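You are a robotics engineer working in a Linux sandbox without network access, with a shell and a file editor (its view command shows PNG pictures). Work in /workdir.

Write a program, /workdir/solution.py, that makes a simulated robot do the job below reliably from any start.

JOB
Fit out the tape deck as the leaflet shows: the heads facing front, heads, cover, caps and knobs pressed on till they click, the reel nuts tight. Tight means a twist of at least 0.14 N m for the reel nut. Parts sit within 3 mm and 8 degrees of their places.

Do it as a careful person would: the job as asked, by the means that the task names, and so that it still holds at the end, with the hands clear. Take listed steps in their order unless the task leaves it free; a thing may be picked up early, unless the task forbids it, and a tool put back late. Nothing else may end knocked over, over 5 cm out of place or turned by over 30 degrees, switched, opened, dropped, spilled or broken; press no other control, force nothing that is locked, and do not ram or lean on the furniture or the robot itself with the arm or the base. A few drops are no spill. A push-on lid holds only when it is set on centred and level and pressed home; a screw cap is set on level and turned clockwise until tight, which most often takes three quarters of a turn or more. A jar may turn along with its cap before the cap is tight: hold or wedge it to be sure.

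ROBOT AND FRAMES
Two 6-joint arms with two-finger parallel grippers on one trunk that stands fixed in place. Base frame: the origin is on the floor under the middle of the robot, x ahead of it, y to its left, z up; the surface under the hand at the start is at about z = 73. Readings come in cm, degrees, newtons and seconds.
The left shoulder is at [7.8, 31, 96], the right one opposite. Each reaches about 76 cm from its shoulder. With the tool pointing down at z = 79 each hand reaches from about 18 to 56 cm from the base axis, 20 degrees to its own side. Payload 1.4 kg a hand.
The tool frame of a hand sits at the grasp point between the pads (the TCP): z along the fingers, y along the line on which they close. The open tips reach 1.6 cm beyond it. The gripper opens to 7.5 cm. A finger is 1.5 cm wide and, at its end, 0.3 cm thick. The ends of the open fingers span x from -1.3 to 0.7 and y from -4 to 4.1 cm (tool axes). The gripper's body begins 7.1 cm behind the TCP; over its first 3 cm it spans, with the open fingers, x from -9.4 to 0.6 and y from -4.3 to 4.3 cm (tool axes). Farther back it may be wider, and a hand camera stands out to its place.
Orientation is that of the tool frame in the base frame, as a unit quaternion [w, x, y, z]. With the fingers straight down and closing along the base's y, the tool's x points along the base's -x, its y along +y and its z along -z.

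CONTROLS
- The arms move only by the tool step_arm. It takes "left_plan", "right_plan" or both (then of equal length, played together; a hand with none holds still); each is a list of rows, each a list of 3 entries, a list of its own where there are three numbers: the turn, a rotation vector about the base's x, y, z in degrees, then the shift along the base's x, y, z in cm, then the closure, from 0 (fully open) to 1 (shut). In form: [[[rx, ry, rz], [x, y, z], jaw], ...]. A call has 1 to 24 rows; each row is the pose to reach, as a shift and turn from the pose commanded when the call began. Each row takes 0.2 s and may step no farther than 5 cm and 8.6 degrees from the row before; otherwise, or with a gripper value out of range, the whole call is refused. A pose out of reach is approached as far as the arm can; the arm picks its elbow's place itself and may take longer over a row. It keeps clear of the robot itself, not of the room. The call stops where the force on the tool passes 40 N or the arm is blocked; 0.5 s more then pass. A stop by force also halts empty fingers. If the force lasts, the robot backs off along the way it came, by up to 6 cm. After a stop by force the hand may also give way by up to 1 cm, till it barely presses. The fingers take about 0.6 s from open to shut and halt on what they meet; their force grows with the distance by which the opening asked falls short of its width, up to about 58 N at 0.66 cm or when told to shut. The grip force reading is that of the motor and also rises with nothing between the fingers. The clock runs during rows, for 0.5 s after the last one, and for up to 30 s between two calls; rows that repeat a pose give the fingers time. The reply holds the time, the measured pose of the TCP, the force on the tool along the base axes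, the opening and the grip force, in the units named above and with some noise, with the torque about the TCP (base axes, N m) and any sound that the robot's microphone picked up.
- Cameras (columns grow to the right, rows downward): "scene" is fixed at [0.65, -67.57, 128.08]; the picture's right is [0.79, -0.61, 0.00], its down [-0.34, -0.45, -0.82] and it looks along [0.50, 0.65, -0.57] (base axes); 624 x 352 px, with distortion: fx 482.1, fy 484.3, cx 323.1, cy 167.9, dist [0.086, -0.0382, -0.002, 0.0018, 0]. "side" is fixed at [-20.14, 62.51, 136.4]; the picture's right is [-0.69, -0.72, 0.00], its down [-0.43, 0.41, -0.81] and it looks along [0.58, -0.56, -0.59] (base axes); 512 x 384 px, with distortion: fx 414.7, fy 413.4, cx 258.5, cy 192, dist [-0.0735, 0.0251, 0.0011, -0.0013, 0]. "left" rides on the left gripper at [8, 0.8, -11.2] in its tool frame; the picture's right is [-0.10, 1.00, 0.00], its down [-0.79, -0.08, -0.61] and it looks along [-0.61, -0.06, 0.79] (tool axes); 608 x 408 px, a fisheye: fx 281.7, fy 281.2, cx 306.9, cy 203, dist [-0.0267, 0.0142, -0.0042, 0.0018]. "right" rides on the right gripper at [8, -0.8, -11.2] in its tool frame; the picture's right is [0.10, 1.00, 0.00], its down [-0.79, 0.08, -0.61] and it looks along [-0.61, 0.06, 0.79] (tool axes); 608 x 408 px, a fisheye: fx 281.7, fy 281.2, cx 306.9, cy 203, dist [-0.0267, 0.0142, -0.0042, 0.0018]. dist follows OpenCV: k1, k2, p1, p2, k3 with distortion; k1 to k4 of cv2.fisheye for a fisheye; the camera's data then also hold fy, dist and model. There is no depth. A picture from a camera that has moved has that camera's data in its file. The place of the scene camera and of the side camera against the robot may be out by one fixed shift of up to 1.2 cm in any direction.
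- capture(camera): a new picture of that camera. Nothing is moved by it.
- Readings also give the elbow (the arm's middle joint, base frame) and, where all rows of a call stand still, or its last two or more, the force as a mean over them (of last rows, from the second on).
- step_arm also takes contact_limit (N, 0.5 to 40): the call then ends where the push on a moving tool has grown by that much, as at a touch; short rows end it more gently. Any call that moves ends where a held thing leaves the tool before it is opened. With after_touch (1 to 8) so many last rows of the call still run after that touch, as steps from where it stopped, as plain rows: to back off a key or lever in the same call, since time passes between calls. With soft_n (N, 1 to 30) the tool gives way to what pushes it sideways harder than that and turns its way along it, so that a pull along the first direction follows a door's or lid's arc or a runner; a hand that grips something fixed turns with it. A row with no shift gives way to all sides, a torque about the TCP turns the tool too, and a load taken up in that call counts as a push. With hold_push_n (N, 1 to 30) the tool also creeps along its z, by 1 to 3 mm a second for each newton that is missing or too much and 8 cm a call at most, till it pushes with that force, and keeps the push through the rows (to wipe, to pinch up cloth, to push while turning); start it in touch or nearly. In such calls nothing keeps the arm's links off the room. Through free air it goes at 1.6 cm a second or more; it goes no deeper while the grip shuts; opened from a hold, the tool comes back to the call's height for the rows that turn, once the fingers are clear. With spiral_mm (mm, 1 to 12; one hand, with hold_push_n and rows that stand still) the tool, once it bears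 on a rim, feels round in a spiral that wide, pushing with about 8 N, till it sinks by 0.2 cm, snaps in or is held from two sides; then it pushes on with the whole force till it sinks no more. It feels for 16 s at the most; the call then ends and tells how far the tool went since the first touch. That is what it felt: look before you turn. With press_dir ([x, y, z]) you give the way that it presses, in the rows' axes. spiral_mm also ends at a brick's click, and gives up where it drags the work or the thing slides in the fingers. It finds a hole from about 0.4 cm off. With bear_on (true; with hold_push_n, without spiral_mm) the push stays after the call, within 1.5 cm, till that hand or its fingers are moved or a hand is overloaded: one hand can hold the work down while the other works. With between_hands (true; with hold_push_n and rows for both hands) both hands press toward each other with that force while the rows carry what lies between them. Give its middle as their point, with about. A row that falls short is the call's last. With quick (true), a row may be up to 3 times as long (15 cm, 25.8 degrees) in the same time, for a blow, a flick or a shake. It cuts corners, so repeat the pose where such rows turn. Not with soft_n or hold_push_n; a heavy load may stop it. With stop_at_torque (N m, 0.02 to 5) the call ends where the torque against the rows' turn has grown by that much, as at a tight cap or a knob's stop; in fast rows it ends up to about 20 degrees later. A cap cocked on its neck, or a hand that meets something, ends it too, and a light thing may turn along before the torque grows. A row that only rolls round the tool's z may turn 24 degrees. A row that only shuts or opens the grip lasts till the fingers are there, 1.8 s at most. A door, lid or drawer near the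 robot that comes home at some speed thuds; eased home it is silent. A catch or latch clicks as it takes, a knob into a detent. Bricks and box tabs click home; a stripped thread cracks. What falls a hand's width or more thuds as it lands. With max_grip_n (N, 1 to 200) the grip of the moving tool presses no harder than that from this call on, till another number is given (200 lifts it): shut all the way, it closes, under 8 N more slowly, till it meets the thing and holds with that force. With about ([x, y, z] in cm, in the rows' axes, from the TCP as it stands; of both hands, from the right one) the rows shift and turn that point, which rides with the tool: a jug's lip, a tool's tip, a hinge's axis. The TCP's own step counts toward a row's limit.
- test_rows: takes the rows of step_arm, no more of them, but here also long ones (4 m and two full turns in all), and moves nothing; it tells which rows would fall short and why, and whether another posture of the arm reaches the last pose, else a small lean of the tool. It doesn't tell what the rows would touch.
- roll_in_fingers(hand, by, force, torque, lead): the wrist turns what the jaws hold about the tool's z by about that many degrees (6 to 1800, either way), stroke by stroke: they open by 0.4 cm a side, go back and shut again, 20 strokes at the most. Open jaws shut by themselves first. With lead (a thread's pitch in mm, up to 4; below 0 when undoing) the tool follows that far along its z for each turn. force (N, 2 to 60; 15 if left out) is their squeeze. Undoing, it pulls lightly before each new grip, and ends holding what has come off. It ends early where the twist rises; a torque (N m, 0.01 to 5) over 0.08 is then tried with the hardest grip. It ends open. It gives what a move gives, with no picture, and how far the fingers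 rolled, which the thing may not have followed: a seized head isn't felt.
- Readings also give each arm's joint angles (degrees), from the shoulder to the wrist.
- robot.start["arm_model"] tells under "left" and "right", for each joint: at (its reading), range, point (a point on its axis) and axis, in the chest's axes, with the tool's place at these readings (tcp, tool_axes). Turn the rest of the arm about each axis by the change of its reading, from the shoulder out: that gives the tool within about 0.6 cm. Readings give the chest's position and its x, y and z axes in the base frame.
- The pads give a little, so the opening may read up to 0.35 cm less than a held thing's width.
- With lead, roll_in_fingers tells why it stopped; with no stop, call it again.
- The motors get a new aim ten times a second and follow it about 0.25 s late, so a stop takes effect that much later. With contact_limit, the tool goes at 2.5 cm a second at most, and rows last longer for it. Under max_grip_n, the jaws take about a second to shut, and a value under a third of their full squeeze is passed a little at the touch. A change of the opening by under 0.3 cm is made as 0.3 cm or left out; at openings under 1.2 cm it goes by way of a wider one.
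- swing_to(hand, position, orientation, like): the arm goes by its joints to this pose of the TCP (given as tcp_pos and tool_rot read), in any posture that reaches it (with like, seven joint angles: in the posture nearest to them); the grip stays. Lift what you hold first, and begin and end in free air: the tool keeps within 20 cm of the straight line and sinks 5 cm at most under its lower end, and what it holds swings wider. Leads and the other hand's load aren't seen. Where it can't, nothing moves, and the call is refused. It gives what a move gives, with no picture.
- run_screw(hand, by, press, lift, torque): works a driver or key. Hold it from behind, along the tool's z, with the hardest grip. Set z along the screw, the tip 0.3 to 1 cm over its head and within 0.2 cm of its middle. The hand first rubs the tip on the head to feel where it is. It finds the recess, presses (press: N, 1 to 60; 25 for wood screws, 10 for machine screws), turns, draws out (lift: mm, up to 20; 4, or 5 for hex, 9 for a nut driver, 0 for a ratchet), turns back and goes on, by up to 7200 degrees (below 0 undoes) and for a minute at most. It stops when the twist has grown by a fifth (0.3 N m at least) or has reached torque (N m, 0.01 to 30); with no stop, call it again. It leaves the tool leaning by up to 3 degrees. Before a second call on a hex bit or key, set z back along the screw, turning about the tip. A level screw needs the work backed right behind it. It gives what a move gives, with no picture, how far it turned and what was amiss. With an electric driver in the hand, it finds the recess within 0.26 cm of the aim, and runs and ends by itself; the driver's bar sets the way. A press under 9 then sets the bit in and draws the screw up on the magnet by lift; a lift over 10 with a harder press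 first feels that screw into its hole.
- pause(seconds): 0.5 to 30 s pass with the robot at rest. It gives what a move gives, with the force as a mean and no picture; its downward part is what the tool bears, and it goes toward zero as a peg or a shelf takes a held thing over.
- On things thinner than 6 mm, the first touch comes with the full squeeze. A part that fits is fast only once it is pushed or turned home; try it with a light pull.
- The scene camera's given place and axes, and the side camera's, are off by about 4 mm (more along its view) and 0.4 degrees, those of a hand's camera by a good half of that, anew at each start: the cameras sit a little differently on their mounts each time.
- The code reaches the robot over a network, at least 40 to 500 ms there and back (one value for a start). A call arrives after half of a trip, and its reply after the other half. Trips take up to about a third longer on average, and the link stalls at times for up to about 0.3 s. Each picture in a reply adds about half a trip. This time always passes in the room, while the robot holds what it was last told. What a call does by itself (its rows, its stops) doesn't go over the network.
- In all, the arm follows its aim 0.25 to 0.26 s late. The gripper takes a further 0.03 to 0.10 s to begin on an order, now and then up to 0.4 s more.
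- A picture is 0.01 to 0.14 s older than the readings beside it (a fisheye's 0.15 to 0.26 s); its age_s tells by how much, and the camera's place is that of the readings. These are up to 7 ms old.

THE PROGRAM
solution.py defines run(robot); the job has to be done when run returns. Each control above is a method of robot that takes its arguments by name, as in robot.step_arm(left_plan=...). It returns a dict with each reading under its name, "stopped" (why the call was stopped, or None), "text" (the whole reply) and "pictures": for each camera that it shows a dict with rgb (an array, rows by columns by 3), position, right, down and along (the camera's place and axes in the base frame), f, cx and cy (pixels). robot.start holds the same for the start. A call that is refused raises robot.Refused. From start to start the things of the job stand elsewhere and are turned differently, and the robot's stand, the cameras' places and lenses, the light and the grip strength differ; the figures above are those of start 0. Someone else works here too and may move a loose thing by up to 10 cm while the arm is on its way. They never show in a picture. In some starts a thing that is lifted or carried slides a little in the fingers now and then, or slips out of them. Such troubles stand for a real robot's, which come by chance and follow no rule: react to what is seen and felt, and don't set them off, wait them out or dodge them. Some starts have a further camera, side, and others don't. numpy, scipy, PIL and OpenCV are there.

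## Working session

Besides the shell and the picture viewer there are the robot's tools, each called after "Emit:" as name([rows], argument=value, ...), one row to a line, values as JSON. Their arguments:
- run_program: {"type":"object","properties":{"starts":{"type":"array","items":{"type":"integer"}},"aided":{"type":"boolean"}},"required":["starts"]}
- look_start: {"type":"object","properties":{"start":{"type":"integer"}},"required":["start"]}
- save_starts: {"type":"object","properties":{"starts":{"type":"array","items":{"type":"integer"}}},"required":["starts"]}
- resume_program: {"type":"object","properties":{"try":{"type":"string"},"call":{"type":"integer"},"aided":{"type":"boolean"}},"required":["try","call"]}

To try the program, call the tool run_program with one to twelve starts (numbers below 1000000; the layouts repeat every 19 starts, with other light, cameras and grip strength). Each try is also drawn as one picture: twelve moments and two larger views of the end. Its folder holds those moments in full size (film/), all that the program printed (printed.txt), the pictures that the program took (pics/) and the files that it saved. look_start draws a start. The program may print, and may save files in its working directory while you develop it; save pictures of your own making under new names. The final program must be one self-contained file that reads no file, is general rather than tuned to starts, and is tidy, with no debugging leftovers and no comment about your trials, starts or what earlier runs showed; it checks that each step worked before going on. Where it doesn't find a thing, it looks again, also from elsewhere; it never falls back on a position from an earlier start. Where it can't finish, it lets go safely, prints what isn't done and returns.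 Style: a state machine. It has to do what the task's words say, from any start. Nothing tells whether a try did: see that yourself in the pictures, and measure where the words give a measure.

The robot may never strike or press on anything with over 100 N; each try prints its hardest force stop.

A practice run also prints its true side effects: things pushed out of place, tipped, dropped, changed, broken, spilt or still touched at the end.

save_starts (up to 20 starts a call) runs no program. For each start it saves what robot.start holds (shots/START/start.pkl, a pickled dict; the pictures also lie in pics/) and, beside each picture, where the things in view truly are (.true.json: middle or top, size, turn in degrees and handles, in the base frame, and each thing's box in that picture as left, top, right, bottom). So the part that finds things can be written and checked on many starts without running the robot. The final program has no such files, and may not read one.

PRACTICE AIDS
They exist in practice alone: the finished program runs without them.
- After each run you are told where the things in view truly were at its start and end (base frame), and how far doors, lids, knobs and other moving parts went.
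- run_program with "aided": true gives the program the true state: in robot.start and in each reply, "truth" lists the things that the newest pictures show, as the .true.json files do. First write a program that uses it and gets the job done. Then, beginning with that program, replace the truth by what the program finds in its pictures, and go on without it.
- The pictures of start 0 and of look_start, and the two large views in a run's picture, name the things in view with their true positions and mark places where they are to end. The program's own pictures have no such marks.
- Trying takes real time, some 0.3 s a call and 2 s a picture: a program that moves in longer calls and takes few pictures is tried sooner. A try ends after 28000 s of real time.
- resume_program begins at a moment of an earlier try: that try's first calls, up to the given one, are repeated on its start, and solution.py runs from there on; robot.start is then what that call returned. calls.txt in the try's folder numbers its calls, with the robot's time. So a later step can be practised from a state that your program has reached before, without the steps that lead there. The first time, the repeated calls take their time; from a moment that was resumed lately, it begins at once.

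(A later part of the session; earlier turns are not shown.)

```bash
cd /workdir; ls runs
```

```text
002_start3
003_start0
004_start12
005_start0
006_start1
006_start2
006_start3
006_start4
006_start5
006_start6
006_start7
006_start8
006_start9
007_start0
007_start10
007_start11
007_start12
007_start13
007_start14
007_start15
007_start16
007_start17
007_start18
008_start0
008_start19
009_start0
009_start38
010_start0
011_start0
011_start19
011_start38
011_start57
012_start0
012_start19
012_start57
012_start76
013_start101
013_start105
013_start95
013_start96
014_start113
014_start115
014_start116
014_start117
015_start114
015_start122
015_start131
015_start136
016_start133
016_start134
016_start141
016_start155
blind0
blind1
blind10
blind11
blind12
blind13
blind15
blind16
blind17
blind18
blind2
blind3
blind4
blind5
blind7
blind8
blind9
fake0
fake0.out
fake1
fake1.out
fake7
fake7.out
```

```bash
cd /workdir; cat src/g_arm.py; cat src/b_shapes.py
```

```text
# ---------------------------------------------------------------------------------------------- the arms

ROW_SHIFT, ROW_TURN, JOINT_STEP, MOST_ROWS = 4.6, 8.0, 12.0, 24
JOINT_STIFFNESS = np.array([300, 300, 300, 48, 48, 20])  # N m per radian


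def rows_for(way):
    return max(length(way[:3]) / ROW_SHIFT, length(way[3:]) / DEGREE / ROW_TURN)


def camera_pose(picture):
    return pose(picture['position'], square_axes([picture['right'], picture['down'], picture['along']]))


def hand_axes(direction, tilt):
    """The tool's axes with the fingers closing level and pointing down, but tilted toward a heading."""
    return turn(EZ, direction) @ turn(EY, -tilt) @ np.diag([-1.0, 1.0, -1.0])


class Arm:
    """One arm with its camera. It takes and gives true poses in the world."""

    def __init__(self, robot, side, bench):
        start = robot.start
        self.robot, self.side, self.bench = robot, side, bench
        self.closure, self.hand_side = 0.0, 1 if side == 'left' else -1
        self.sounds, self.parked = '', False
        self.note(start)
        self.aim = self.reading
        kinematics = Kinematics(start['arm_model'][side], pose(start['chest position'], square_axes(start['chest axes'])))
        self.calibration = Calibration(kinematics, inverse(self.reading) @ camera_pose(start['pictures'][side]))

    def note(self, reply):
        w, x, y, z = reply[f'{self.side}_tool_rot']
        self.reading = pose(reply[f'{self.side}_tcp_pos'], Rotation.from_quat([x, y, z, w]).as_matrix())
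        self.opening, self.reply = reply[f'{self.side}_gripper_width'], reply
        self.sounds += str(reply.get('heard') or '')

    @property
    def tool(self):
        return self.calibration.tool(self.reading)

    @property
    def foot(self):
        return apply(self.calibration.base(), self.calibration.kinematics.points[0])

    @property
    def stretched(self):
        """Whether the elbow is so straight that the joints' friction may read as a collision."""
        return self.calibration.kinematics.solve(self.reading)[0][0, 2] < 35 * DEGREE

    def felt(self, name):
        """The force or the torque on the tool in the world's axes."""
        return self.calibration.base()[:3, :3] @ self.reply[f'{self.side}_{name}']

    def pressing(self, tool, point, force):
        """The pose to aim at so that the soft joints push with a force (N) at a point while the tool stays at a pose."""
        _, points, axes = self.calibration.frames(self.calibration.joints(tool)[0][0])
        levers = cross(axes, point - points)
        give = levers @ force / 100 / JOINT_STIFFNESS
        return moved(tool, give @ levers, give @ axes, point)

    def play(self, rows, **options):
        """Plays rows of shifts and rotation vectors (radians) in the base frame."""
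        plan = [[np.degrees(row[3:]).round(3).tolist(), row[:3].round(3).tolist(), float(self.closure)] for row in rows]
        self.note(self.robot.step_arm(**{f'{self.side}_plan': plan}, **options))
        return self.reply

    def follow(self, path, origin, **options):
        """Plays a path of readings, in as few calls as may be, as rows that count from an origin."""
        while path:
            rows = np.array([difference(p, origin) for p in path[:MOST_ROWS]])
            jumps = np.nonzero(length(np.diff(rows[:, 3:], axis=0)) > 8.5 * DEGREE)[0]
            count = jumps[0] + 1 if len(jumps) else len(rows)
            reply = self.play(rows[:count], **options)
            if reply['stopped'] or 'out of reach' in reply['text']:
                self.aim = self.reading
                return False
            self.aim = origin = path[count - 1]
            path = path[count:]
        return True

    def move(self, *tools, pace=1.0, steady=False, **options):
        """Moves in straight lines through true poses.

        The rows count from where the arm reads, which makes up for its lag; if steady, from where it last aimed.
        """
        path = [self.aim if steady else self.reading]
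        for reading in map(self.calibration.reading, tools):
            way, last = difference(reading, path[-1]), path[-1]
            count = math.ceil(max(rows_for(way), 0.01) / pace)
            path += [moved(last, *np.split(way * (k + 1) / count, 2)) for k in range(count)]
        return self.follow(path[1:], path[0], **options)

    def swing(self, way):
        """Moves through sets of joint angles with each joint turning evenly between them, so that none meets its end."""
        kinematics = self.calibration.kinematics
        corners = [kinematics.solve(self.reading)[0][0], *way]
        path = []
        for a, b in zip(corners, corners[1:]):
            fine = [kinematics.forward(a + (b - a) * f)[0] for f in np.linspace(0, 1, 17)]
            least = abs(b - a).max() / 16 / (JOINT_STEP * DEGREE) + 1e-6
            cost = np.cumsum([0] + [max(least, rows_for(difference(q, p))) for p, q in itertools.pairwise(fine)])
            shares = np.interp(np.linspace(0, cost[-1], math.ceil(cost[-1] * 1.03) + 1)[1:], cost, np.linspace(0, 1, 17))
            path += [kinematics.forward(a + (b - a) * f)[0] for f in shares]
        return self.follow(path + path[-1:], self.reading)

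    def miss(self, tool, points):
        """How far the worst of some points in the tool's frame is from where a pose of the tool would have it."""
        return np.max(length(apply(self.tool, points) - apply(tool, points)))

    def settle(self, tool, tolerance, tries, points=TIP):
        """Corrects what the soft joints leave over."""
        for _ in range(tries):
            if self.miss(tool, points) > tolerance:
                self.move(tool)

    def set_opening(self, opening):
        """Sets the opening that the fingers take with the next move."""
        self.closure = float(np.clip(1 - opening / FULL_OPENING, 0, 1))

    def open_to(self, opening, **options):
        self.set_opening(opening)
        self.play([np.zeros(6)], **options)

    def picture(self):
        """A view from where the camera is believed to be."""
        tool = self.tool
        time.sleep(0.2)  # a picture is a little older than the call that takes it
        return View(self.robot.capture(camera=self.side)['pictures'][self.side], tool @ self.calibration.mount, tool, hand_at(self.opening))

    def look(self, more=(), loaded=False):
        """A view, put in its place by the marks on mat and deck if it shows enough of them past the things and some more.

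        An arm that presses on something bends, so nothing is learnt about it then.
        """
        bench, calibration = self.bench, self.calibration
        doubt = calibration.doubt(self.reading) + loaded * 4 * calibration.SCATTER
        for _ in range(2):
            view = self.picture()
            fix = locate_surely(view, doubt, bench.things + list(more), bench.deck.pose, bench.deck_doubt)
            view.placed, view.trusted = fix.sound(), fix.sound() or fix.on_mat[1] + fix.on_deck[1] < 60
            if view.trusted:
                break
        note('   look', self.side, view.placed, fix.on_mat, fix.on_deck, difference(fix.camera @ inverse(calibration.mount) @ pose(TIP), view.tool @ pose(TIP))[:3])  # dev
        if view.placed:
            view.camera, view.tool = fix.camera, fix.camera @ inverse(calibration.mount)
            bench.deck.pose, bench.deck_doubt = fix.deck, fix.deck_doubt + DECK_DRIFT
            if not loaded:
                calibration.learn(self.reading, fix.camera, fix.information)
        balance(view, bench.things + list(more))
        return view

    def find_bearings(self):
        """Finds the camera's mount, the deck and, for the first arm, the mat, from where the open hand is."""
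        bench, calibration = self.bench, self.calibration
        calibration.restart(np.eye(4))
        view = self.picture()
        mount, share = fit_mount(view, calibration.mount, self.opening)
        if share > 0.7:
            calibration.mount, view.camera = mount, view.tool @ mount
        fix = find_deck(view, calibration.doubt(self.reading))
        if fix is None:
            return False
        if bench.deck is None:
            view.camera, view.tool = fix.camera, fix.camera @ inverse(calibration.mount)
            bench.deck = Thing('deck', DECK, inverse(find_mat(view, fix.deck)) @ fix.deck)
        stand = bench.deck.pose @ inverse(fix.deck)
        turned = np.kron(np.eye(2), stand[:3, :3])
        calibration.restart(stand)
        calibration.learn(self.reading, stand @ fix.camera, turned @ fix.information @ turned.T)
        return True


DECK_DRIFT = np.diag([0.02, 0.02, 0.03 * DEGREE]) ** 2


class Bench:
    """What is known of the things on the table."""

    def __init__(self):
        self.deck, self.deck_doubt = None, np.diag([0.2, 0.2, 0.5 * DEGREE]) ** 2
        self.parts, self.arms = [], []
        self.unseen = []  # where there may be things that aren't known yet

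    @property
    def things(self):
        return [self.deck] + self.parts


# ---------------------------------------------------------------------------------------------- shapes

class Solid:
    """A convex body, given by its corners."""

    def __init__(self, corners):
        self.corners = np.reshape(corners, (-1, 3)).astype(float)
        planes = np.unique(ConvexHull(self.corners).equations.round(5), axis=0)
        self.normals, self.offsets = planes[:, :3], planes[:, 3]


def segment(a, b, step):
    """Points along a straight edge, each with the edge's direction: an array of rows of six."""
    a, b = np.array(a, float), np.array(b, float)
    count = max(1, int(round(length(b - a) / step)))
    points = a + np.outer((np.arange(count) + 0.5) / count, b - a)
    return np.c_[points, np.tile(unit(b - a), (count, 1))]


def circle(radius, z, step, x=0.0, y=0.0):
    a = np.linspace(0, 2 * np.pi, max(12, int(2 * np.pi * radius / step)), endpoint=False)
    return np.c_[x + radius * np.cos(a), y + radius * np.sin(a), z + 0 * a, -np.sin(a), np.cos(a), 0 * a]


def rectangle(x0, x1, y0, y1, z, step):
    corners = [(x0, y0, z), (x1, y0, z), (x1, y1, z), (x0, y1, z)]
    return np.vstack([segment(a, b, step) for a, b in zip(corners, corners[1:] + corners[:1])])


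def placed(t, edges):
    """Edge points and their directions, carried along by a pose."""
    return np.c_[apply(t, edges[:, :3]), edges[:, 3:6] @ t[:3, :3].T, edges[:, 6:]]


def block(x0, x1, y0, y1, z0, z1):
    return Solid(grid((x0, x1), (y0, y1), (z0, z1)))


def drum(radius, z0, z1, x=0.0, y=0.0):
    return Solid([circle(radius, z, radius * 0.39, x, y)[:, :3] for z in (z0, z1)])


class Body:
    """A union of convex solids, with points spread over its skin."""

    def __init__(self, solids, skin):
        self.solids = solids
        corners = np.vstack([s.corners for s in solids])
        self.skin = np.vstack([corners, skin])
        self.low, self.high = corners.min(0), corners.max(0)
        self.centre = (self.low + self.high) / 2
        self.radius = length(corners - self.centre).max()
        self.balls = np.array([np.r_[s.corners.mean(0), length(s.corners - s.corners.mean(0)).max()] for s in solids])

    def hides(self, eye, points, margin):
        """Whether the body, grown by a margin, stands between the eye and each point."""
        hidden, rays = np.zeros(len(points), bool), points - eye
        centres = self.balls[:, :3] - eye
        in_line = length(centres) ** 2 - (unit(rays) @ centres.T) ** 2 < (self.balls[:, 3] + margin) ** 2
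        for k in np.nonzero(in_line.any(0))[0]:
            solid, near = self.solids[k], in_line[:, k]
            slope = solid.normals @ rays[near].T + 1e-9
            crossing = (margin - solid.normals @ eye - solid.offsets)[:, None] / slope
            hidden[near] |= np.where(slope < 0, crossing, 0).max(0) < np.where(slope > 0, crossing, 1).min(0).clip(max=1)
        return hidden


class Shape(Body):
    """A thing made of upright drums (radius, bottom, top[, x, y]) and blocks (ranges of x, y and z)."""

    def __init__(self, drums=(), blocks=(), rings=(), step=0.25):
        self.drums = [(*d, 0.0, 0.0)[:5] for d in drums]
        self.blocks, self.step = np.reshape(blocks, (-1, 3, 2)), step
        edges = [circle(r, z, step, x, y) for r, z0, z1, x, y in self.drums for z in (z0, z1)]
        for x0, x1, y0, y1, z0, z1 in blocks:
            edges += [rectangle(x0, x1, y0, y1, z, step) for z in (z0, z1)]
            edges += [segment((x, y, z0), (x, y, z1), step) for x in (x0, x1) for y in (y0, y1)]
        waists = [circle(r, z, 0.5, x, y) for r, z0, z1, x, y in self.drums for z in spread(z0, z1, 0.6)[1:-1]]
        super().__init__([drum(*d) for d in self.drums] + [block(*b) for b in blocks], np.vstack(edges + waists)[::2, :3])
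        self.edges = np.vstack(edges + [circle(r, z, step) for r, z in rings])

    def distances(self, points):
        """How far each point lies from the shape; below zero inside."""
        (x, y, z), nearest = points.T, np.inf
        beyond = [[np.hypot(x - a, y - b) - radius, np.maximum(z0 - z, z - z1)] for radius, z0, z1, a, b in self.drums]
        beyond += [np.maximum(ends[:, 0] - points, points - ends[:, 1]).T for ends in self.blocks]
        for gaps in map(np.array, beyond):
            nearest = np.minimum(nearest, length(gaps.clip(min=0).T) + gaps.max(0).clip(max=0))
        return nearest

    def outline(self, eye):
        """The edges and flanks that show from an eye point (all in the shape's own frame)."""
        edges = [self.edges]
        for radius, z0, z1, x, y in self.drums:
            toward = np.array([eye[0] - x, eye[1] - y, 0.0])
            if length(toward) > 2 * radius:
                angle = math.degrees(math.acos(radius / length(toward)))
                for side in (-1, 1):
                    foot = (x, y, 0) + radius * turn(EZ, side * angle) @ unit(toward)
                    edges.append(segment(foot + z0 * EZ, foot + z1 * EZ, self.step))
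        edges = np.vstack(edges)
        return edges[~self.hides(eye, edges[:, :3], -0.02)]
```

```bash
cd /workdir; cat src/e_scene.py
```

```text
# ---------------------------------------------------------------------------------------------- the things

# The world frame lies in the middle of the mat's top: x to the robot's right, y away from it, z up.
# The deck's frame lies in the middle of its plate: x to the right as seen from its front, y to its back.

MAT_HEIGHT = 73.9  # roughly, in the robot's base frame
MAT_INNER, MAT_OUTER = (42.38, 14.85), (42.92, 15.43)
TABLE_Z, PLATE_Z = -0.9, 5.0
TABLE_X, TABLE_Y = (-50.3, 52.0), (-19.5, 40.0)
WORK_AREA = np.array([(-49.3, 51.0), (-19.5, 18.0)])  # the part of the table where a hand can take things
PLATE = (17.0, 12.49)

SLOTS = [(-3.4, -5.2), (0.0, -5.2), (3.4, -5.2)]
CAPSTAN, PINCH_POST, GUIDE_POSTS = (9.4, -4.6), (9.4, -7.2), [(-14.0, -4.5), (14.2, -4.5)]
KNOB_POSTS = [(-5.0, -10.2), (-9.5, -10.2), (-14.0, -10.2)]
SPINDLES = [(-8.5, 5.0), (8.5, 5.0)]
POSTS = [(CAPSTAN, 2.2), (PINCH_POST, 3.2)] + [(p, 3.2) for p in GUIDE_POSTS] + [(p, 1.5) for p in KNOB_POSTS]

DECK = Shape(drums=[d for p, top in POSTS for d in ((0.65, 0, 0.4, *p), (0.3, 0.4, top, *p))]
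             + [d for p in SPINDLES for d in ((1.2, 0, 0.3, *p), (0.38, 0.3, 4.7, *p))]
             + [(0.25, 0, 1.8, x, -5.2) for x in (-6, 6)],
             blocks=[(-17.6, 17.6, -13.1, 13.1, -5, -0.05), (-5.05, 5.05, -6.2, -4.2, 0, 0.79),
                     (-0.7, 5.3, -11.5, -10.1, 0, 0.6)], step=0.5)
POSTS_ONLY = Shape(DECK.drums, DECK.blocks[1:].reshape(-1, 6), step=5)
MAT = Shape(blocks=[(-MAT_OUTER[0], MAT_OUTER[0], -MAT_OUTER[1], MAT_OUTER[1], TABLE_Z, 0)], step=1.0)
HOLDER = Shape(blocks=[(-1.2, 1.2, -0.8, 0.8, 0, 1.0)])
STAND = Shape([(1.6, 0, 3.2), (0.3, 3.2, 4.1)], step=0.6)
HEAD = Shape(drums=[(0.93, 0.15, 1.8, 0, -0.26)], blocks=[(-0.98, 0.98, -0.78, 0.78, 0, 1.96), (-0.6, 0.6, -0.2, 0.2, -0.65, 0)])
COVER = Shape(blocks=[(-6.68, 6.68, -1.59, 1.59, 3.0, 3.29), (-6.68, 6.68, 1.3, 1.59, 0, 3.0),
                      (-6.68, -5.3, -1.59, 1.3, 0, 3.0), (5.3, 6.68, -1.59, 1.3, 0, 3.0)], step=0.5)
SLEEVE = Shape([(0.66, 0, 2.2)], rings=[(0.32, 2.2)])
PINCH_ROLLER = Shape([(1.49, 0.1, 1.6)], rings=[(0.66, 1.6), (0.31, 1.6)])
GUIDE_ROLLER = Shape([(1.17, 0, 0.28), (0.87, 0.28, 1.32), (1.17, 1.32, 1.6)], rings=[(0.33, 0), (0.33, 1.6)])
CAP = Shape([(0.78, 0, 1.53)])
KNOB = Shape([(1.09, 0, 1.64)])
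REEL_TABLE = Shape([(1.2, 0, 1.0), (2.7, 1.0, 1.6)], rings=[(0.42, 1.6)])
REEL = Shape([(6.3, 0, 0.1), (2.2, 0.1, 1.1), (6.3, 1.1, 1.2)], rings=[(2.16, 1.2), (0.42, 1.2)], step=0.6)
NUT = Shape([(1.07, 0, 0.5), (1.47, 0.5, 1.7)], rings=[(0.42, 1.7)])


# Colours as brightness, warmth and greenness against the mat's (logarithmic), each with its spread
TINTS = np.array([[1 / 3, 1 / 3, 1 / 3], [0.5, 0, -0.5], [-0.25, 0.5, -0.25]])
BLACK, CHROME = ((-0.4, 0.08, 0.01), (0.28, 0.08, 0.05)), ((0.6, 0.12, -0.01), (0.42, 0.16, 0.08))
RED, GREEN = ((0.2, 0.55, -0.22), (0.4, 0.2, 0.09)), ((0.0, -0.04, 0.32), (0.35, 0.12, 0.1))
BLUE, CREAM = ((0.1, -0.33, -0.05), (0.4, 0.14, 0.06)), ((0.58, 0.17, 0.03), (0.3, 0.08, 0.05))
AMBER, BRASS = ((0.2, 0.57, 0.15), (0.45, 0.13, 0.06)), ((-0.2, 0.48, 0.13), (0.5, 0.17, 0.07))
ORANGE, WOOD = ((0.15, 0.8, 0.1), (0.4, 0.16, 0.08)), ((0.35, 0.38, 0.05), (0.4, 0.11, 0.06))
SILVER, TAPE = ((0.5, 0.17, 0.02), (0.3, 0.09, 0.05)), ((-0.3, 0.4, -0.02), (0.35, 0.12, 0.06))
RUBBER, MIRROR = ((-0.6, 0.07, 0.0), (0.24, 0.08, 0.05)), ((0.55, 0.06, 0.0), (0.6, 0.13, 0.06))
GREY_BLACK, SHADE = ((-0.22, 0.04, 0.01), (0.3, 0.08, 0.05)), ((-0.6, 0.1, 0.0), (0.5, 0.4, 0.15))
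FLOOR_TINTS = {TABLE_Z: (0.1, 0.05, 0.09), 0.0: (0, 0, 0), PLATE_Z: (0.92, 0.12, 0.03)}


def painted(colour, *points):
    """Spots on a thing's surface: rows of a place, the colour there and that colour's spread."""
    points = np.vstack([np.reshape(p, (-1, np.shape(p)[-1]))[:, :3] for p in points])
    return np.c_[points, np.tile(np.ravel(colour), (len(points), 1))]


def rings_of(colour, *rings):
    return painted(colour, *[circle(radius, z, 2.0) for radius, z in rings])


def head_spots(colour):
    return np.vstack([painted(colour, grid((-0.6, 0, 0.6), (-0.4, 0.5), (0, 1.96)), grid((-0.98, 0.98), (-0.4, 0.4), (0.4, 1.0, 1.6)),
                              grid((-0.6, 0, 0.6), (0.78,), (0.4, 1.6))),
                      painted(MIRROR, grid((-0.3, 0.3), (-1.15,), (0.5, 1.0, 1.5))),
                      painted(AMBER, grid((-0.3, 0.3), (-0.2, 0.2), (-0.4,)), grid((-0.6, 0.6), (0,), (-0.2, -0.45)))])


@dataclass(eq=False)
class Kind:
    """A sort of part: its shape, the colours on it, how many there are and the ways in which it can lie."""
    name: str
    shape: Shape
    colours: list  # those that stand out against the mat
    spots: np.ndarray
    count: int
    undersides: tuple  # the directions that may point down, the usual one first
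    round: bool = True
    reversible: bool = False
    stand: Shape = None  # what it may be kept on
    stand_height: float = 0.0
    plain: float = 1.0  # the sight that leaves no doubt
    shading: float = 0.0  # by how much its sides are darker than its top
    mirrors: bool = False  # so that it has its colour only where it reflects what is above

    def spot_normals(self):
        return unit(np.array([self.shape.distances(self.spots[:, :3] + step) - self.shape.distances(self.spots[:, :3] - step)
                              for step in 0.1 * np.eye(3)]).T)


ENDS_OR_SIDE = (-EZ, EZ, EX)
HEADS = [Kind(f'{name} head', HEAD, [colour] * (name != 'erase'), head_spots(colour), 1, (-EX, EX, EY, EZ, -EY),
              round=False, stand=HOLDER, stand_height=1.0, plain=0.95, shading=0.55)
         for name, colour in (('erase', GREY_BLACK), ('record', RED), ('play', GREEN))]
SLEEVES = Kind('capstan sleeve', SLEEVE, [BRASS], rings_of(BRASS, (0.5, 0), (0.66, 0.6), (0.66, 1.6), (0.5, 2.2)), 1, (-EZ, EX), reversible=True)
PINCH_ROLLERS = Kind('pinch roller', PINCH_ROLLER, [RUBBER, BRASS], np.vstack([rings_of(RUBBER, (1.1, 0.1), (1.49, 0.8), (1.1, 1.6)),
                                                              rings_of(BRASS, (0.5, 0.1), (0.5, 1.6))]), 1, (-EZ, EX), reversible=True)
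GUIDE_ROLLERS = Kind('guide roller', GUIDE_ROLLER, [CHROME], np.vstack([rings_of(CHROME, (0.8, 0), (0.87, 0.6), (0.87, 1.0), (0.8, 1.6)),
                                                              rings_of(SHADE, (0.1, 0), (0.1, 1.6))[::2]]), 2, (-EZ, EX), reversible=True, mirrors=True)
CAPS = Kind('cap', CAP, [BLUE], np.vstack([rings_of(BLUE, (0.55, 0), (0.78, 0.8), (0.55, 1.53), (0.1, 1.53)), rings_of(SHADE, (0.1, 0))]), 3, ENDS_OR_SIDE)
KNOBS = Kind('knob', KNOB, [CREAM], np.vstack([rings_of(CREAM, (0.75, 0), (1.09, 0.8), (0.75, 1.64), (0.1, 1.64)), rings_of(SHADE, (0.1, 0))]), 3, ENDS_OR_SIDE)
COVERS = Kind('cover', COVER, [ORANGE], painted(ORANGE, grid(spread(-6, 6, 2), (-1, 1), (3.0, 3.29)), grid(spread(-6, 6, 2), (1.3, 1.59), (1.5,)),
                                      grid((-6, 6), (-1.59,), (0.7, 1.5, 2.3))), 1, (-EZ, EZ, EY, -EY), round=False)
REEL_TABLES = Kind('reel table', REEL_TABLE, [BLACK], rings_of(BLACK, (0.9, 0), (2.2, 1.0), (1.2, 1.6), (2.2, 1.6)), 2, (-EZ, EZ, unit(np.array([1, 0, -1.5]))))
REELS = Kind('reel', REEL, [SILVER], rings_of(SILVER, (2.6, 0), (5.8, 0), (2.6, 1.2), (5.8, 1.2)), 2, (-EZ,), reversible=True, stand=STAND, stand_height=3.2)
NUTS = Kind('reel nut', NUT, [AMBER], rings_of(AMBER, (0.75, 0), (1.47, 1.1), (1.0, 1.7)), 2, ENDS_OR_SIDE)
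HOLDERS = Kind('holder', HOLDER, [WOOD], painted(WOOD, grid((-0.95, 0, 0.95), (-0.55, 0.55), (1.0,)), grid((-0.6, 0.6), (-0.8, 0.8), (0.5,))), 3, (-EZ,), round=False)
# The kinds in groups that can be mistaken for one another, the plainest first
LOOK_ALIKES = [[REELS], [COVERS], [REEL_TABLES], [NUTS], [CAPS], [PINCH_ROLLERS], [KNOBS, GUIDE_ROLLERS], [SLEEVES], [HOLDERS], HEADS[:0:-1], HEADS[:1]]
KINDS = [kind for group in LOOK_ALIKES for kind in group]


@dataclass(eq=False)
class Thing:
    name: str
    shape: Body
    pose: np.ndarray
    kind: Kind = None
    sight: float = 0.0

    @property
    def centre(self):
        return apply(self.pose, self.shape.centre)

    def hides(self, eye, points, margin):
        back = inverse(self.pose)
        return self.shape.hides(apply(back, eye), apply(back, points), margin)

    def distances(self, points):
        return self.shape.distances(apply(inverse(self.pose), points))


def marked(edges, mix, thin=False):
    """Edges with what View.match needs to tell them from others."""
    return np.c_[edges, np.tile([*mix, thin], (len(edges), 1))]


def mat_marks():
    (x, y), (outer_x, outer_y), bright = MAT_INNER, MAT_OUTER, np.ones(3) / 3
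    lines = [segment((4.928 * k, -14, 0), (4.928 * k, 14, 0), 1.5) for k in range(-8, 9)]
    lines += [segment((-42, 4.812 * k, 0), (42, 4.812 * k, 0), 1.5) for k in range(-2, 3)]
    return (marked(rectangle(-x, x, -y, y, 0, 0.7), (-0.8, -0.2, 0.3)),
            marked(rectangle(-outer_x, outer_x, -outer_y, outer_y, 0, 0.7), (1, -0.5, 0)),
            marked(np.vstack(lines), bright, thin=True))


def deck_marks():
    (x, y), bright = PLATE, np.ones(3) / 3
    marks = [marked(rectangle(-x, x, -y, y, 0, 0.55), bright), marked(segment((-16, -3, 0), (16, -3, 0), 1), bright)]
    marks += [marked(circle(6.58, 0, 0.8, *p), -bright, thin=True) for p in SPINDLES]
    marks += [marked(circle(1.19, 0.15, 0.6, *p), -bright) for p in SPINDLES]
    for (x, y), ink in zip(SLOTS, (-bright, (0, -0.6, -0.4), (-1, 0, 0))):
        marks.append(marked(rectangle(x - 1.51, x + 1.51, -8.41, -7.38, 0, 0.35), ink))
        marks.append(marked(rectangle(x - 0.63, x + 0.63, y - 0.23, y + 0.23, 0.8, 0.35), -bright))
    return np.vstack(marks)


MAT_RIM, MAT_EDGE, MAT_LINES = mat_marks()
DECK_MARKS = deck_marks()


# ---------------------------------------------------------------------------------------------- the hand

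FULL_OPENING = 7.5
TIP = np.array([0.1, 0.0, 1.5])  # between the ends of the fingers, in the tool's frame
# A finger's cross-sections: z, the far end of its x range, and its inner and outer face beyond the opening's edge
FINGER = [(1.55, -0.45, 0.0, 0.3), (-1.2, -2.9, 0.08, 0.8), (-5.1, -6.4, 0.25, 2.45), (-7.1, -9.4, 0.25, 2.5)]
FINGER_NEAR = 0.7
FINGER_EDGES = [((-1.19, -0.02, 0.7), (-4.14, 0.16, -2.6)), ((0.68, 2.44, -5.1), (0.66, 1.13, -1.9)),
                ((0.68, 0.74, -0.9), (0.7, 0.39, 1.0)), ((0.6, 0.06, 1.42), (0.6, 0.24, 1.42))]


def ridges(solid, step):
    """Points along all lines between a solid's corners, which include its edges."""
    return np.vstack([segment(a, b, step)[:, :3] for a, b in itertools.combinations(solid.corners, 2)])


def hand_at(opening, camera=False):
    """The fingers and the gripper's body in the tool's frame, if wanted with the motor and the camera on its stalk."""
    return hand_body(round(opening * 20) / 20, camera)


@functools.cache
def hand_body(opening, camera):
    def section(side, z, far, inner, outer):
        return grid((far, FINGER_NEAR), side * (opening / 2 + np.array([inner, outer])), (z,))

    solids = [Solid([section(side, *a), section(side, *b)]) for a, b in zip(FINGER, FINGER[1:]) for side in (-1, 1)]
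    skin = np.vstack([ridges(s, 2.0) for s in solids])
    solids.append(block(-9.4, 0.7, -4.3, 4.3, -10.1, -6.3))
    if camera:
        solids += [drum(3.2, -20, -10.1, -4.4), block(-2, 7.5, -1.3, 1.3, -13.4, -11.9), block(7.4, 10.2, -2.0, 2.0, -13.7, -11.4)]
    return Body(solids, skin)


def finger_edges(opening):
    return np.vstack([segment(*(np.array(ends) + EY * opening / 2) * (1, side, 1), 0.15)
                      for ends in FINGER_EDGES for side in (-1, 1)])
```

```bash
cd /workdir; cat src/i_planning.py
```

```text
# ---------------------------------------------------------------------------------------------- room to move

# The table and the mat are sunk a little here, since the fingers have to come near them.
ROOM = Thing('room', Shape(blocks=[(*TABLE_X, *TABLE_Y, -5, TABLE_Z - 0.3), (*MAT.blocks[0, :2].ravel(), -5, -0.3),
                                   (-60, -52.0, -4, 40, -5, 90), (-60, -50.5, -4, 4, -5, 90), (-30, 30, 20, 40, -5, 27)], step=50), np.eye(4))
TRUNK = Shape([(5.5, 78, 101, 6, y) for y in (-30, 30)], [(-9, 16, -42, 42, 78, 88)], step=50)  # in the base frame
BULK = Shape(blocks=[(-9.4, 10.2, -4.3, 4.3, -24, -6), (-6.4, 0.7, -4.6, 4.6, -6, 1.5)], step=50)  # of a hand, in its tool's frame
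LOWEST_CORNERS = np.array([(0.7, 0, 1.55), (-0.45, 0, 1.55), (-9.4, 0, -6.6), (10.5, 0, -11.1)])


def balls(points, radius):
    points = np.reshape(points, (-1, 3))
    return np.c_[points, np.full(len(points), radius)]


def finger_balls():
    """Small balls along the faces of a finger whose inner face is at y = 0."""
    parts = []
    for (a, b), step in zip(itertools.pairwise(np.array(FINGER)), (0.35, 0.7, 1.0)):
        for z, far, inner, outer in a + np.outer(spread(0, 1, step / (a[0] - b[0])), b - a):
            parts.append(balls(grid(spread(far, FINGER_NEAR, step), (inner, outer), (z,)), 0.25 * (step - 0.35)))
    return np.vstack(parts)


FINGER_BALLS = finger_balls()
PALM_BALLS = np.vstack([balls(grid(spread(-8.7, 0, 1.25), spread(-3.6, 3.6, 1.2), (-7.2, -8.4, -9.6)), 0.9),
                        balls(grid(spread(-2, 7.5, 1.0), (-0.6, 0.6), (-12.6,)), 1.0),
                        balls(grid((8.0, 9.5), (-1.3, 0, 1.3), (-12.1, -13.0)), 1.0), balls(grid((-4.4,), (0,), (-12, -14.5, -17)), 3.4)])


def arm_balls(arm, q, opening):
    """Balls that fill the hand and the forearm at some joint angles, as rows of a place in the world and a radius."""
    tool, points, _ = arm.calibration.frames(q)
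    finger = FINGER_BALLS + (0, opening / 2, 0, 0)
    hand, wrist = np.vstack([finger, finger * (1, -1, 1, 1), PALM_BALLS]), apply(tool, (-4.4, 0, -16.6))
    return np.vstack([np.c_[apply(tool, hand[:, :3]), hand[:, 3]], balls(wrist + 5.5 * unit(points[4] - wrist), 3.8),
                      balls(points[3], 4.5), balls(np.linspace(points[2], points[3], 6), 3.5)])


def clearance(filling, things, most=2.0):
    """The gap between a set of balls and the nearest of the things, up to a most."""
    for thing in things:
        near = filling[length(filling[:, :3] - thing.centre) < thing.shape.radius + filling[:, 3] + most]
        if len(near):
            most = min(most, (thing.distances(near[:, :3]) - near[:, 3]).min())
    return most


def obstacles(arm, *but):
    return [t for t in arm.bench.things + arm.bench.unseen if t not in but] + [ROOM, Thing('trunk', TRUNK, arm.calibration.base())]


def other_hand(arm, lift=0.0):
    return [Thing('hand', BULK, pose(lift * EZ) @ other.tool) for other in arm.bench.arms if other is not arm]


def strain(arm, tools):
    """How awkward each of an array of tool poses is for an arm; infinite where it can't take it."""
    q, room = arm.calibration.joints(tools)
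    wrist = np.degrees(q[:, 4:] - arm.calibration.kinematics.limits[4:].mean(1)) / (75, 130)
    return np.where(room > 1.5, np.interp(room, (1.5, 4, 10), (2.5, 0.7, 0)) + 0.7 * length(wrist) ** 2, np.inf)


def way_to(arm, tool, load=None):
    """Joint angles through which the arm gets to a tool pose clear of all things, as low as may be, or None.

    The load is what the hand holds, as a thing whose pose is given in the tool's frame.
    """
    things, opening = obstacles(arm) + other_hand(arm), max(arm.opening, (1 - arm.closure) * FULL_OPENING)
    kinematics = arm.calibration.kinematics

    def gap(q):
        carried = [balls(apply(arm.calibration.frames(q)[0] @ load.pose, load.shape.skin), 0)] if load else []
        return clearance(np.vstack([arm_balls(arm, q, opening), *carried]), things)

    def raised(q, height):
        at, points, axes = kinematics.forward(q)
        slope = cross(axes[1], at[:3, 3] - points[1])[2]
        return tuple(np.clip(np.add(q, (0, height / slope, 0, 0, 0, 0)), *(kinematics.limits + (DEGREE, -DEGREE)).T))

    def margin(q, most):
        at = kinematics.forward(q)[0]
        return min([most] + [0.8 * free - 0.1 + 0.1 * most * length(difference(at, end) * LEVERS) for end, free in ends])

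    @functools.cache
    def clear(a, b, most):
        steps = np.linspace(a, b, 2 + int(abs(np.subtract(b, a)).max() / (3.5 * DEGREE)))[1:]
        return all(gap(q) > margin(q, most) for q in [*steps[2::4], *steps])

    start, goal = map(tuple, kinematics.solve([arm.reading, arm.calibration.reading(tool)])[0])
    ends = [(kinematics.forward(q)[0], gap(q)) for q in (start, goal)]
    rises = sorted(itertools.product((1, 4, 9, 15), repeat=2), key=sum)
    for way in [[goal]] + [[raised(start, a), raised(goal, b), goal] for a, b in rises]:
        if all(clear(a, b, 1.5) for a, b in reversed(list(itertools.pairwise([start, *way])))):
            return np.array(way)
    limits = kinematics.limits + np.outer((2, 2, 2, 2, 4, 2), (DEGREE, -DEGREE))
    limits[2, 0] = 35 * DEGREE
    ways = (explore(start, goal, limits, functools.partial(clear, most=most)) for most in (1.5, 0.6))
    return next((np.array(way) for way in ways if way), None)


def explore(start, goal, limits, clear):
    """Corners of a way between two sets of joint angles, found by growing a tree of clear steps from each; or None."""
    random, trees = np.random.default_rng(0), [{start: [start]}, {goal: [goal]}]
    for count in range(600):
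        tree, other = trees[::1 if count % 2 else -1]
        root = list(tree)[random.integers(len(tree))]
        aim = np.array(next(iter(other))) - root
        step = random.normal(0, random.uniform(3, 14) * DEGREE, 6) * (0.7, 0.7, 1, 1.5, 1.5, 1.5) + aim * random.uniform(0, 0.5, 6) * (count % 3 > 0)
        corner = tuple(np.clip(root + step, *limits.T))
        if clear(root, corner):
            tree[corner] = tree[root] + [corner]
            nearest = min(other, key=lambda q: length(np.subtract(q, corner)))
            if clear(corner, nearest):
                corners, way = (tree[corner] + other[nearest][::-1])[::1 if count % 2 else -1], [start]
                while way[-1] != goal:
                    ahead = corners[corners.index(way[-1]) + 1:]
                    way.append(next((q for q in ahead[:0:-1] if clear(way[-1], q)), ahead[0]))
                return way[1:]
    return None


def easiest(arm, tools, costs, opening, gap, things):
    """Those of an array of tool poses that an arm can take with a gap to the things, the cheapest first."""
    costs = costs + strain(arm, tools)
    for k in np.argsort(costs)[:200]:
        if np.isfinite(costs[k]) and clearance(arm_balls(arm, arm.calibration.joints(tools[k])[0][0], opening), things) > gap:
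            yield tools[k]


def viewpoint(arm, place, distance, unlike=(), screens=()):
    """A tool pose from which the arm's camera sees a place past some screens, and otherwise than from some eye points, or None."""
    tools, costs, eye = [], [], arm.calibration.mount[:3, 3]
    for swivel, tilt, lean in itertools.product(range(-80, 81, 20), range(-30, 41, 10), (-25, 0, 25)):
        axes = hand_axes(heading(place - arm.foot) + swivel, tilt) @ turn(EX, lean)
        back = axes @ unit(np.array([0.33, 0, -1]))
        cost = ((angle_between(back, EZ) - 20) / 18) ** 2 + abs(lean) / 50
        cost += sum(4 * math.exp(-(angle_between(back, other - place) / 22) ** 2) for other in unlike)
        for farther in (0, 3, 6, 10, 15):
            tools.append(pose(place + (distance + farther) * back - axes @ eye, axes))
            costs.append(cost + 0.22 * farther)
    around = place + circle(0.9, 0, 1)[:, :3]
    clear = easiest(arm, np.array(tools), costs, FULL_OPENING, 1.6, obstacles(arm) + (other_hand(arm) + other_hand(arm, 4.0)) * bool(screens))
    rated = [(sum(t.hides(apply(tool, eye), around, 0.1).mean() for t in screens) + 0.005 * k, tool)
             for k, tool in zip(range(40 if screens else 1), clear)]
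    return min([*rated, (0.7, None)], key=first)[1]


# ---------------------------------------------------------------------------------------------- planning grasps

PLAY = 0.8  # by how much the fingers open wider than a part, at the least
RISE = 3.5  # how far hand and part move away from a place before they travel
BITES = [((0.1, 0, 1.05), 0.0), ((0.35, 0, 1.25), 0.15), ((0.1, 0, 1.5), 0.5), ((0.0, 0, 1.8), 1.3)]  # a part's middle in the tool's frame, and its cost


@dataclass
class Grasp:
    tool: np.ndarray  # in the part's frame
    width: float
    cost: float


def pinches(middle, closing, width, angles, cost=0.0):
    """Grasps that close along an axis through a point, from directions round that axis."""
    start = -EZ if closing[2] == 0 else EX
    axes = [turn(closing, angle) @ np.c_[cross(closing, start), closing, start] for angle in angles]
    return [Grasp(pose(middle - r @ bite, r), width, cost + extra) for r in axes for bite, extra in BITES]


@functools.cache
def grasps_of(kind):
    shape, all_round = kind.shape, range(0, 360, 10)
    if shape is REEL:
        return [Grasp(pose((-5.6, 0, 0.6), np.c_[side * EY, side * EZ, EX]), 1.2, 0.0) for side in (-1, 1)]
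    if shape is HEAD:
        sides = [((0, 0, 0.95), EX, 1.96, 0.0), ((0, -0.2, 0.98), EY, 1.97, 0.4), ((0, 0, 0.655), EZ, 2.61, 1.0)]
        return [g for middle, axis, width, cost in sides for sign in (-1, 1) for g in pinches(middle, sign * axis, width, all_round, cost)]
    if shape is COVER:
        return [g for sign in (-1, 1) for g in pinches((0, 0, 2.1), sign * EY, 3.18, all_round)]
    radius = shape.high[0]
    ends = [z for r, z0, z1, _, _ in shape.drums if r > radius - 0.05 for z in (z0, z1)]
    return pinches((0, 0, (min(ends) + max(ends)) / 2), EY, 2 * radius, all_round)


@dataclass
class Site:
    """A place where a part is or may be put, with the poses that are as good as one another there."""
    part: Thing
    rise: float = 0.0  # how far it has to go straight up to come free
    seat: 'Seat' = None
    tilts: tuple = (0,)  # of a reel
    drops: tuple = (0,)  # from how far above it may be let slide into place

    def __post_init__(self):
        kind, at = self.part.kind, self.part.pose
        spins = np.arange(0, 360, 5 if kind is REELS else 15) if kind.round else (0,)
        flips = (0, 180) if kind.reversible and not self.seat and kind is not REELS else (0,)
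        choices = list(itertools.product(spins, flips, self.tilts, self.drops))
        self.poses = np.array([at @ pose(drop * EZ, turn(EZ, spin)) @ moved(np.eye(4), spin=flip * DEGREE * EX, about=kind.shape.centre)
                               @ moved(np.eye(4), spin=tilt * DEGREE * EY, about=(0, 0, 0.6) if self.seat else (-STAND.high[0], 0, 0))
                               for spin, flip, tilt, drop in choices])
        self.costs = np.array([(tilt / 9) ** 2 * (4 if self.seat else 1) + 0.5 * drop for _, _, tilt, drop in choices])
        self.floor = at[2, 3] if at[2, 2] > 0.99 and self.rise else apply(at, kind.shape.skin)[:, 2].min()


@dataclass
class Stop:
    """How a hand stands at a site, and by which shifts it comes and goes there, empty and loaded."""
    site: Site
    pose: np.ndarray  # the part's
    tool: np.ndarray
    opening: float
    empty_way: list
    loaded_way: list
    cost: float


@dataclass
class Leg:
    """One carry of a part."""
    arm: Arm
    grasp: Grasp
    start: Stop
    end: Stop


def rough_costs(arm, site, grasps):
    """What each pose of a site (rows) with each grasp (columns) costs, but for the things around."""
    tools = site.poses[:, None] @ np.array([g.tool for g in grasps])
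    costs, tools = np.full(tools.shape[:2], np.inf), tools.reshape(-1, 4, 4)
    if site.part.kind is REELS:
        extra = np.zeros(len(tools))
    else:
        heights = (tools[:, 2, :3] @ LOWEST_CORNERS.T + tools[:, 2, 3:]) - site.floor
        tilts = np.degrees(np.arctan2(-tools[:, 2, 0], -tools[:, 2, 2]))
        extra = np.interp(heights[:, :2].min(1), (0.15, 0.35), (0.8, 0)) + 3 * abs(tools[:, 2, 1]) + ((tilts - 12) / 50) ** 2
        extra[(heights[:, :2].min(1) < 0.15) | (heights.min(1) < (-2.5 if site.seat else 0)) | (abs(tools[:, 2, 1]) > 0.2)] = np.inf
    fit = np.isfinite(extra)
    if fit.any():
        costs.ravel()[fit] = extra[fit] + np.maximum(strain(arm, tools[fit]), 0.8 * strain(arm, pose(max(RISE, site.rise + 1) * EZ) @ tools[fit]))
    return costs + site.costs[:, None]


def tightness(gap):
    return np.interp(gap, (-0.2, 0.1, 0.3, 0.6), (7, 2, 0.6, 0), left=np.inf)


def stop_at(arm, site, at, grasp, part):
    """Works out the room that a hand has at a site where it holds the part at a pose, and its ways there."""
    tool, things = at @ grasp.tool, obstacles(arm, part)
    q, own = arm.calibration.joints(tool)[0][0], Thing(part.name, part.shape, at)
    empty, loaded = arm_balls(arm, q, grasp.width + PLAY), np.vstack([arm_balls(arm, q, grasp.width), balls(apply(at, part.shape.skin), 0)])
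    gap = clearance(empty, things)
    if gap < -0.2:
        return Stop(site, at, tool, 0, [], [], np.inf)
    things, here = [t for t in things if clearance(loaded, [t], 9) < 9], strain(arm, tool)[0]

    def best(ways, filling, own):
        rated = []
        for way in ways:
            shifts = [s for a, b in itertools.pairwise([0 * EZ, *way]) for s in np.linspace(a, b, 4)[1:] if length(s) > 0.9]
            gaps = [min(clearance(filling + (*s, 0), things, 0.6), clearance(filling + (*s, 0), own, 0.4) + 0.25) for s in shifts]
            cost = tightness(min(gaps)) + 0.3 * bool(rated) + 0.4 * max(strain(arm, np.array([pose(s) @ tool for s in way])).max() - here, 0)
            rated.append((cost, way))
            if cost < 0.7:
                break
        return min(rated, key=first)

    slants = [[RISE * (EZ + 0.4 * side)] for side in (0 * EX, EX, -EX, -EY, EY)]
    back = unit(tool[:3, 2] * (-1, -1, 0))
    empty_ways = [[3 * back, 3 * back + RISE * EZ], [3 * back + EZ]] if part.kind is REELS else [slants[0], [RISE * unit(EZ - 2 * tool[:3, 2])], *slants[1:]]
    empty_cost, empty_way = best(empty_ways, empty, [own] * (part.kind is not REELS))
    if site.rise:
        loaded_cost, loaded_way = 0, [max(RISE * (site.seat is None), site.rise + 1) * EZ]
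    else:
        loaded_cost, loaded_way = best(slants, loaded, [])
    wider = max(more for more in (0, 0.4, 0.8) if clearance(arm_balls(arm, q, grasp.width + PLAY + more), things) > min(gap, 0.5) - 0.01)
    opening = grasp.width + PLAY + wider + 1.2 * (part.kind is REELS and not site.seat)
    return Stop(site, at, tool, min(opening, FULL_OPENING), empty_way, loaded_way, max(tightness(gap), empty_cost, loaded_cost) + 0.3 * (0.8 - wider))


def route(arms, part, sites, shunned):
    """The cheapest carries from the first site to the second, by way of any of the others, and their cost.

    Tool poses like the shunned ones, which have failed before, cost more.
    """
    grasps, stops = grasps_of(part.kind), {}
    costs = [np.array([rough_costs(arm, site, grasps) + 0.25 for arm in arms]) for site in sites]
    for site, cost in zip(sites[:2], costs):
        tools = site.poses[:, None] @ np.array([g.tool for g in grasps])
        for tool in shunned:
            cost += 1.5 * np.exp(-np.sum((tools - tool)[..., :3, :] ** 2 * (4, 4, 4, 0.1), axis=(2, 3)))
    least, own = np.array([c.min(1) for c in costs]), np.array([g.cost for g in grasps]) + 2.5
    for _ in range(500):
        to_go = np.where(np.arange(len(sites)) == 1, 0, np.inf)
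        for _ in range(3 if len(sites) > 2 else 1):
            arrivals = least + to_go[:, None, None]
            departures = least + arrivals.min(0) + own
            to_go = np.minimum(to_go, departures.min((1, 2)))
        if not np.isfinite(to_go[0]):
            break
        keys, here = [], 0
        while here != 1 and len(keys) < 8:
            a, g = np.unravel_index(np.argmin(departures[here]), least.shape[1:])
            there = np.argmin(arrivals[:, a, g])
            keys, here = keys + [(s, a, np.argmin(costs[s][a, :, g]), g) for s in (here, there)], there
        if here == 1 and all(key in stops for key in keys):
            return [Leg(arms[k[1]], grasps[k[3]], stops[k], stops[end]) for k, end in zip(keys[::2], keys[1::2])], to_go[0]
        for s, a, v, g in set(keys) - set(stops):
            stop = stops[s, a, v, g] = stop_at(arms[a], sites[s], sites[s].poses[v], grasps[g], part)
            costs[s][a, v, g] += stop.cost - 0.25
            least[s, a, g] = costs[s][a, :, g].min()
    return None, np.inf


def free_sites(bench, part):
    """Sites on the mat and on the deck's plate where a part can be put down to be taken anew."""
    kind, size = part.kind, min(part.shape.high[:2])
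    places = grid(spread(-40, 40, 1), spread(-12, 12, 1), (0,)).reshape(-1, 3)
    places[:, 2] = floor_heights(places, bench.deck)
    things = [t for t in bench.things if t is not part]
    rims = abs(abs(apply(inverse(bench.deck.pose), places)[:, :2]) - DECK.high[:2])
    free = np.min([t.distances(places + 1.3 * EZ) if t is not bench.deck else POSTS_ONLY.distances(apply(inverse(t.pose), places + 1.3 * EZ))
                   for t in things], axis=0)
    free = np.minimum(free, np.where(places[:, 2] > 0, rims.min(1) + 1.5, bench.deck.distances(places)))
    spots = []
    for k in np.argsort(-free):
        if free[k] > size + 2 and len(spots) < 12 and all(length(places[k] - other) > 6 for other in spots):
            spots.append(places[k])
    undersides = {HEAD: (EX, -EX, EY), COVER: (-EZ, EY)}.get(part.shape, (-EZ,) + (EX,) * int(part.pose[2, 2] < -0.5 and not kind.reversible))
    sites = []
    for spot, underside in itertools.product(spots, undersides):
        for direction in (0,) if kind.round and underside[2] else range(0, 360, 30):
            lying = Thing(part.name, part.shape, resting(part.shape, underside, spot, spot[2], direction), kind)
            skin = apply(lying.pose, part.shape.skin)
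            if (floor_heights(skin, bench.deck) == spot[2]).all() and clearance(balls(skin + 1.5 * EZ, 0), things) > 1:
                sites.append(Site(lying))
    return sites


def site_of(part):
    """The site where a loose part is."""
    return Site(part, rise=(3.5 if part.kind is REELS else 1.0) * bool(stand_under(part)), tilts=(2, 5, 8, 11, 14) if part.kind is REELS else (0,))


def plan(bench, part, start, goal, shunned):
    """The carries that take a part from one site to another, or None."""
    legs, cost = route(bench.arms, part, [start, goal], shunned)
    if cost > 7 and part.kind is not REELS:
        legs, cost = min((legs, cost), route(bench.arms, part, [start, goal, *free_sites(bench, part)], shunned), key=lambda found: found[1])
    note('plan', part.name, round(cost, 1), [(l.arm.side, l.grasp.width, describe(l.start), describe(l.end)) for l in legs or []])  # dev
    return legs


# ---------------------------------------------------------------------------------------------- the leaflet

@dataclass(eq=False)
class Seat:
    """Where a part belongs on the deck."""
    name: str
    kind: Kind
    place: tuple  # x, y and z in the deck's frame
    entry: float  # how far above that the part meets its post or slot
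    clicks: bool = False
    done: bool = False

    def pose(self, bench):
        return bench.deck.pose @ pose(self.place)

    def site(self, bench):
        options = dict(tilts=(0, 2, 4), drops=(0.2, 0.7, 1.2)) if self.kind is REELS else {}
        return Site(Thing(self.name, self.kind.shape, self.pose(bench), self.kind), self.entry, self, **options)


def leaflet():
    """The steps in their order; within a step the order is free."""
    sides, roller_posts = ('left', 'right'), {'pinch': PINCH_POST, 'left guide': GUIDE_POSTS[0], 'right guide': GUIDE_POSTS[1]}
    return [[Seat(kind.name, kind, (*slot, 0.8), 0.65, True) for kind, slot in zip(HEADS, SLOTS)],
            [Seat('capstan sleeve', SLEEVES, (*CAPSTAN, 0.4), 1.8)],
            [Seat(f'{name} roller', PINCH_ROLLERS if name == 'pinch' else GUIDE_ROLLERS, (*post, 0.3 if name == 'pinch' else 0.4), 2.8)
             for name, post in roller_posts.items()],
            [Seat(f'cap of the {name} roller', CAPS, (*post, 2.05), 1.15, True) for name, post in roller_posts.items()],
            [Seat('head cover', COVERS, (*SLOTS[1], 0), 1.8, True)],
            [Seat(f'knob {k + 1}', KNOBS, (*post, 0.4), 1.1, True) for k, post in enumerate(KNOB_POSTS)],
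            [Seat(f'{side} reel table', REEL_TABLES, (*at, 0.3), 4.4) for side, at in zip(sides, SPINDLES)],
            [Seat(f'{name} reel', REELS, (*at, 1.9), 2.8) for name, at in zip(('full', 'empty'), SPINDLES)],
            [Seat(f'{side} reel nut', NUTS, (*at, 3.1), 1.6) for side, at in zip(sides, SPINDLES)]]
```

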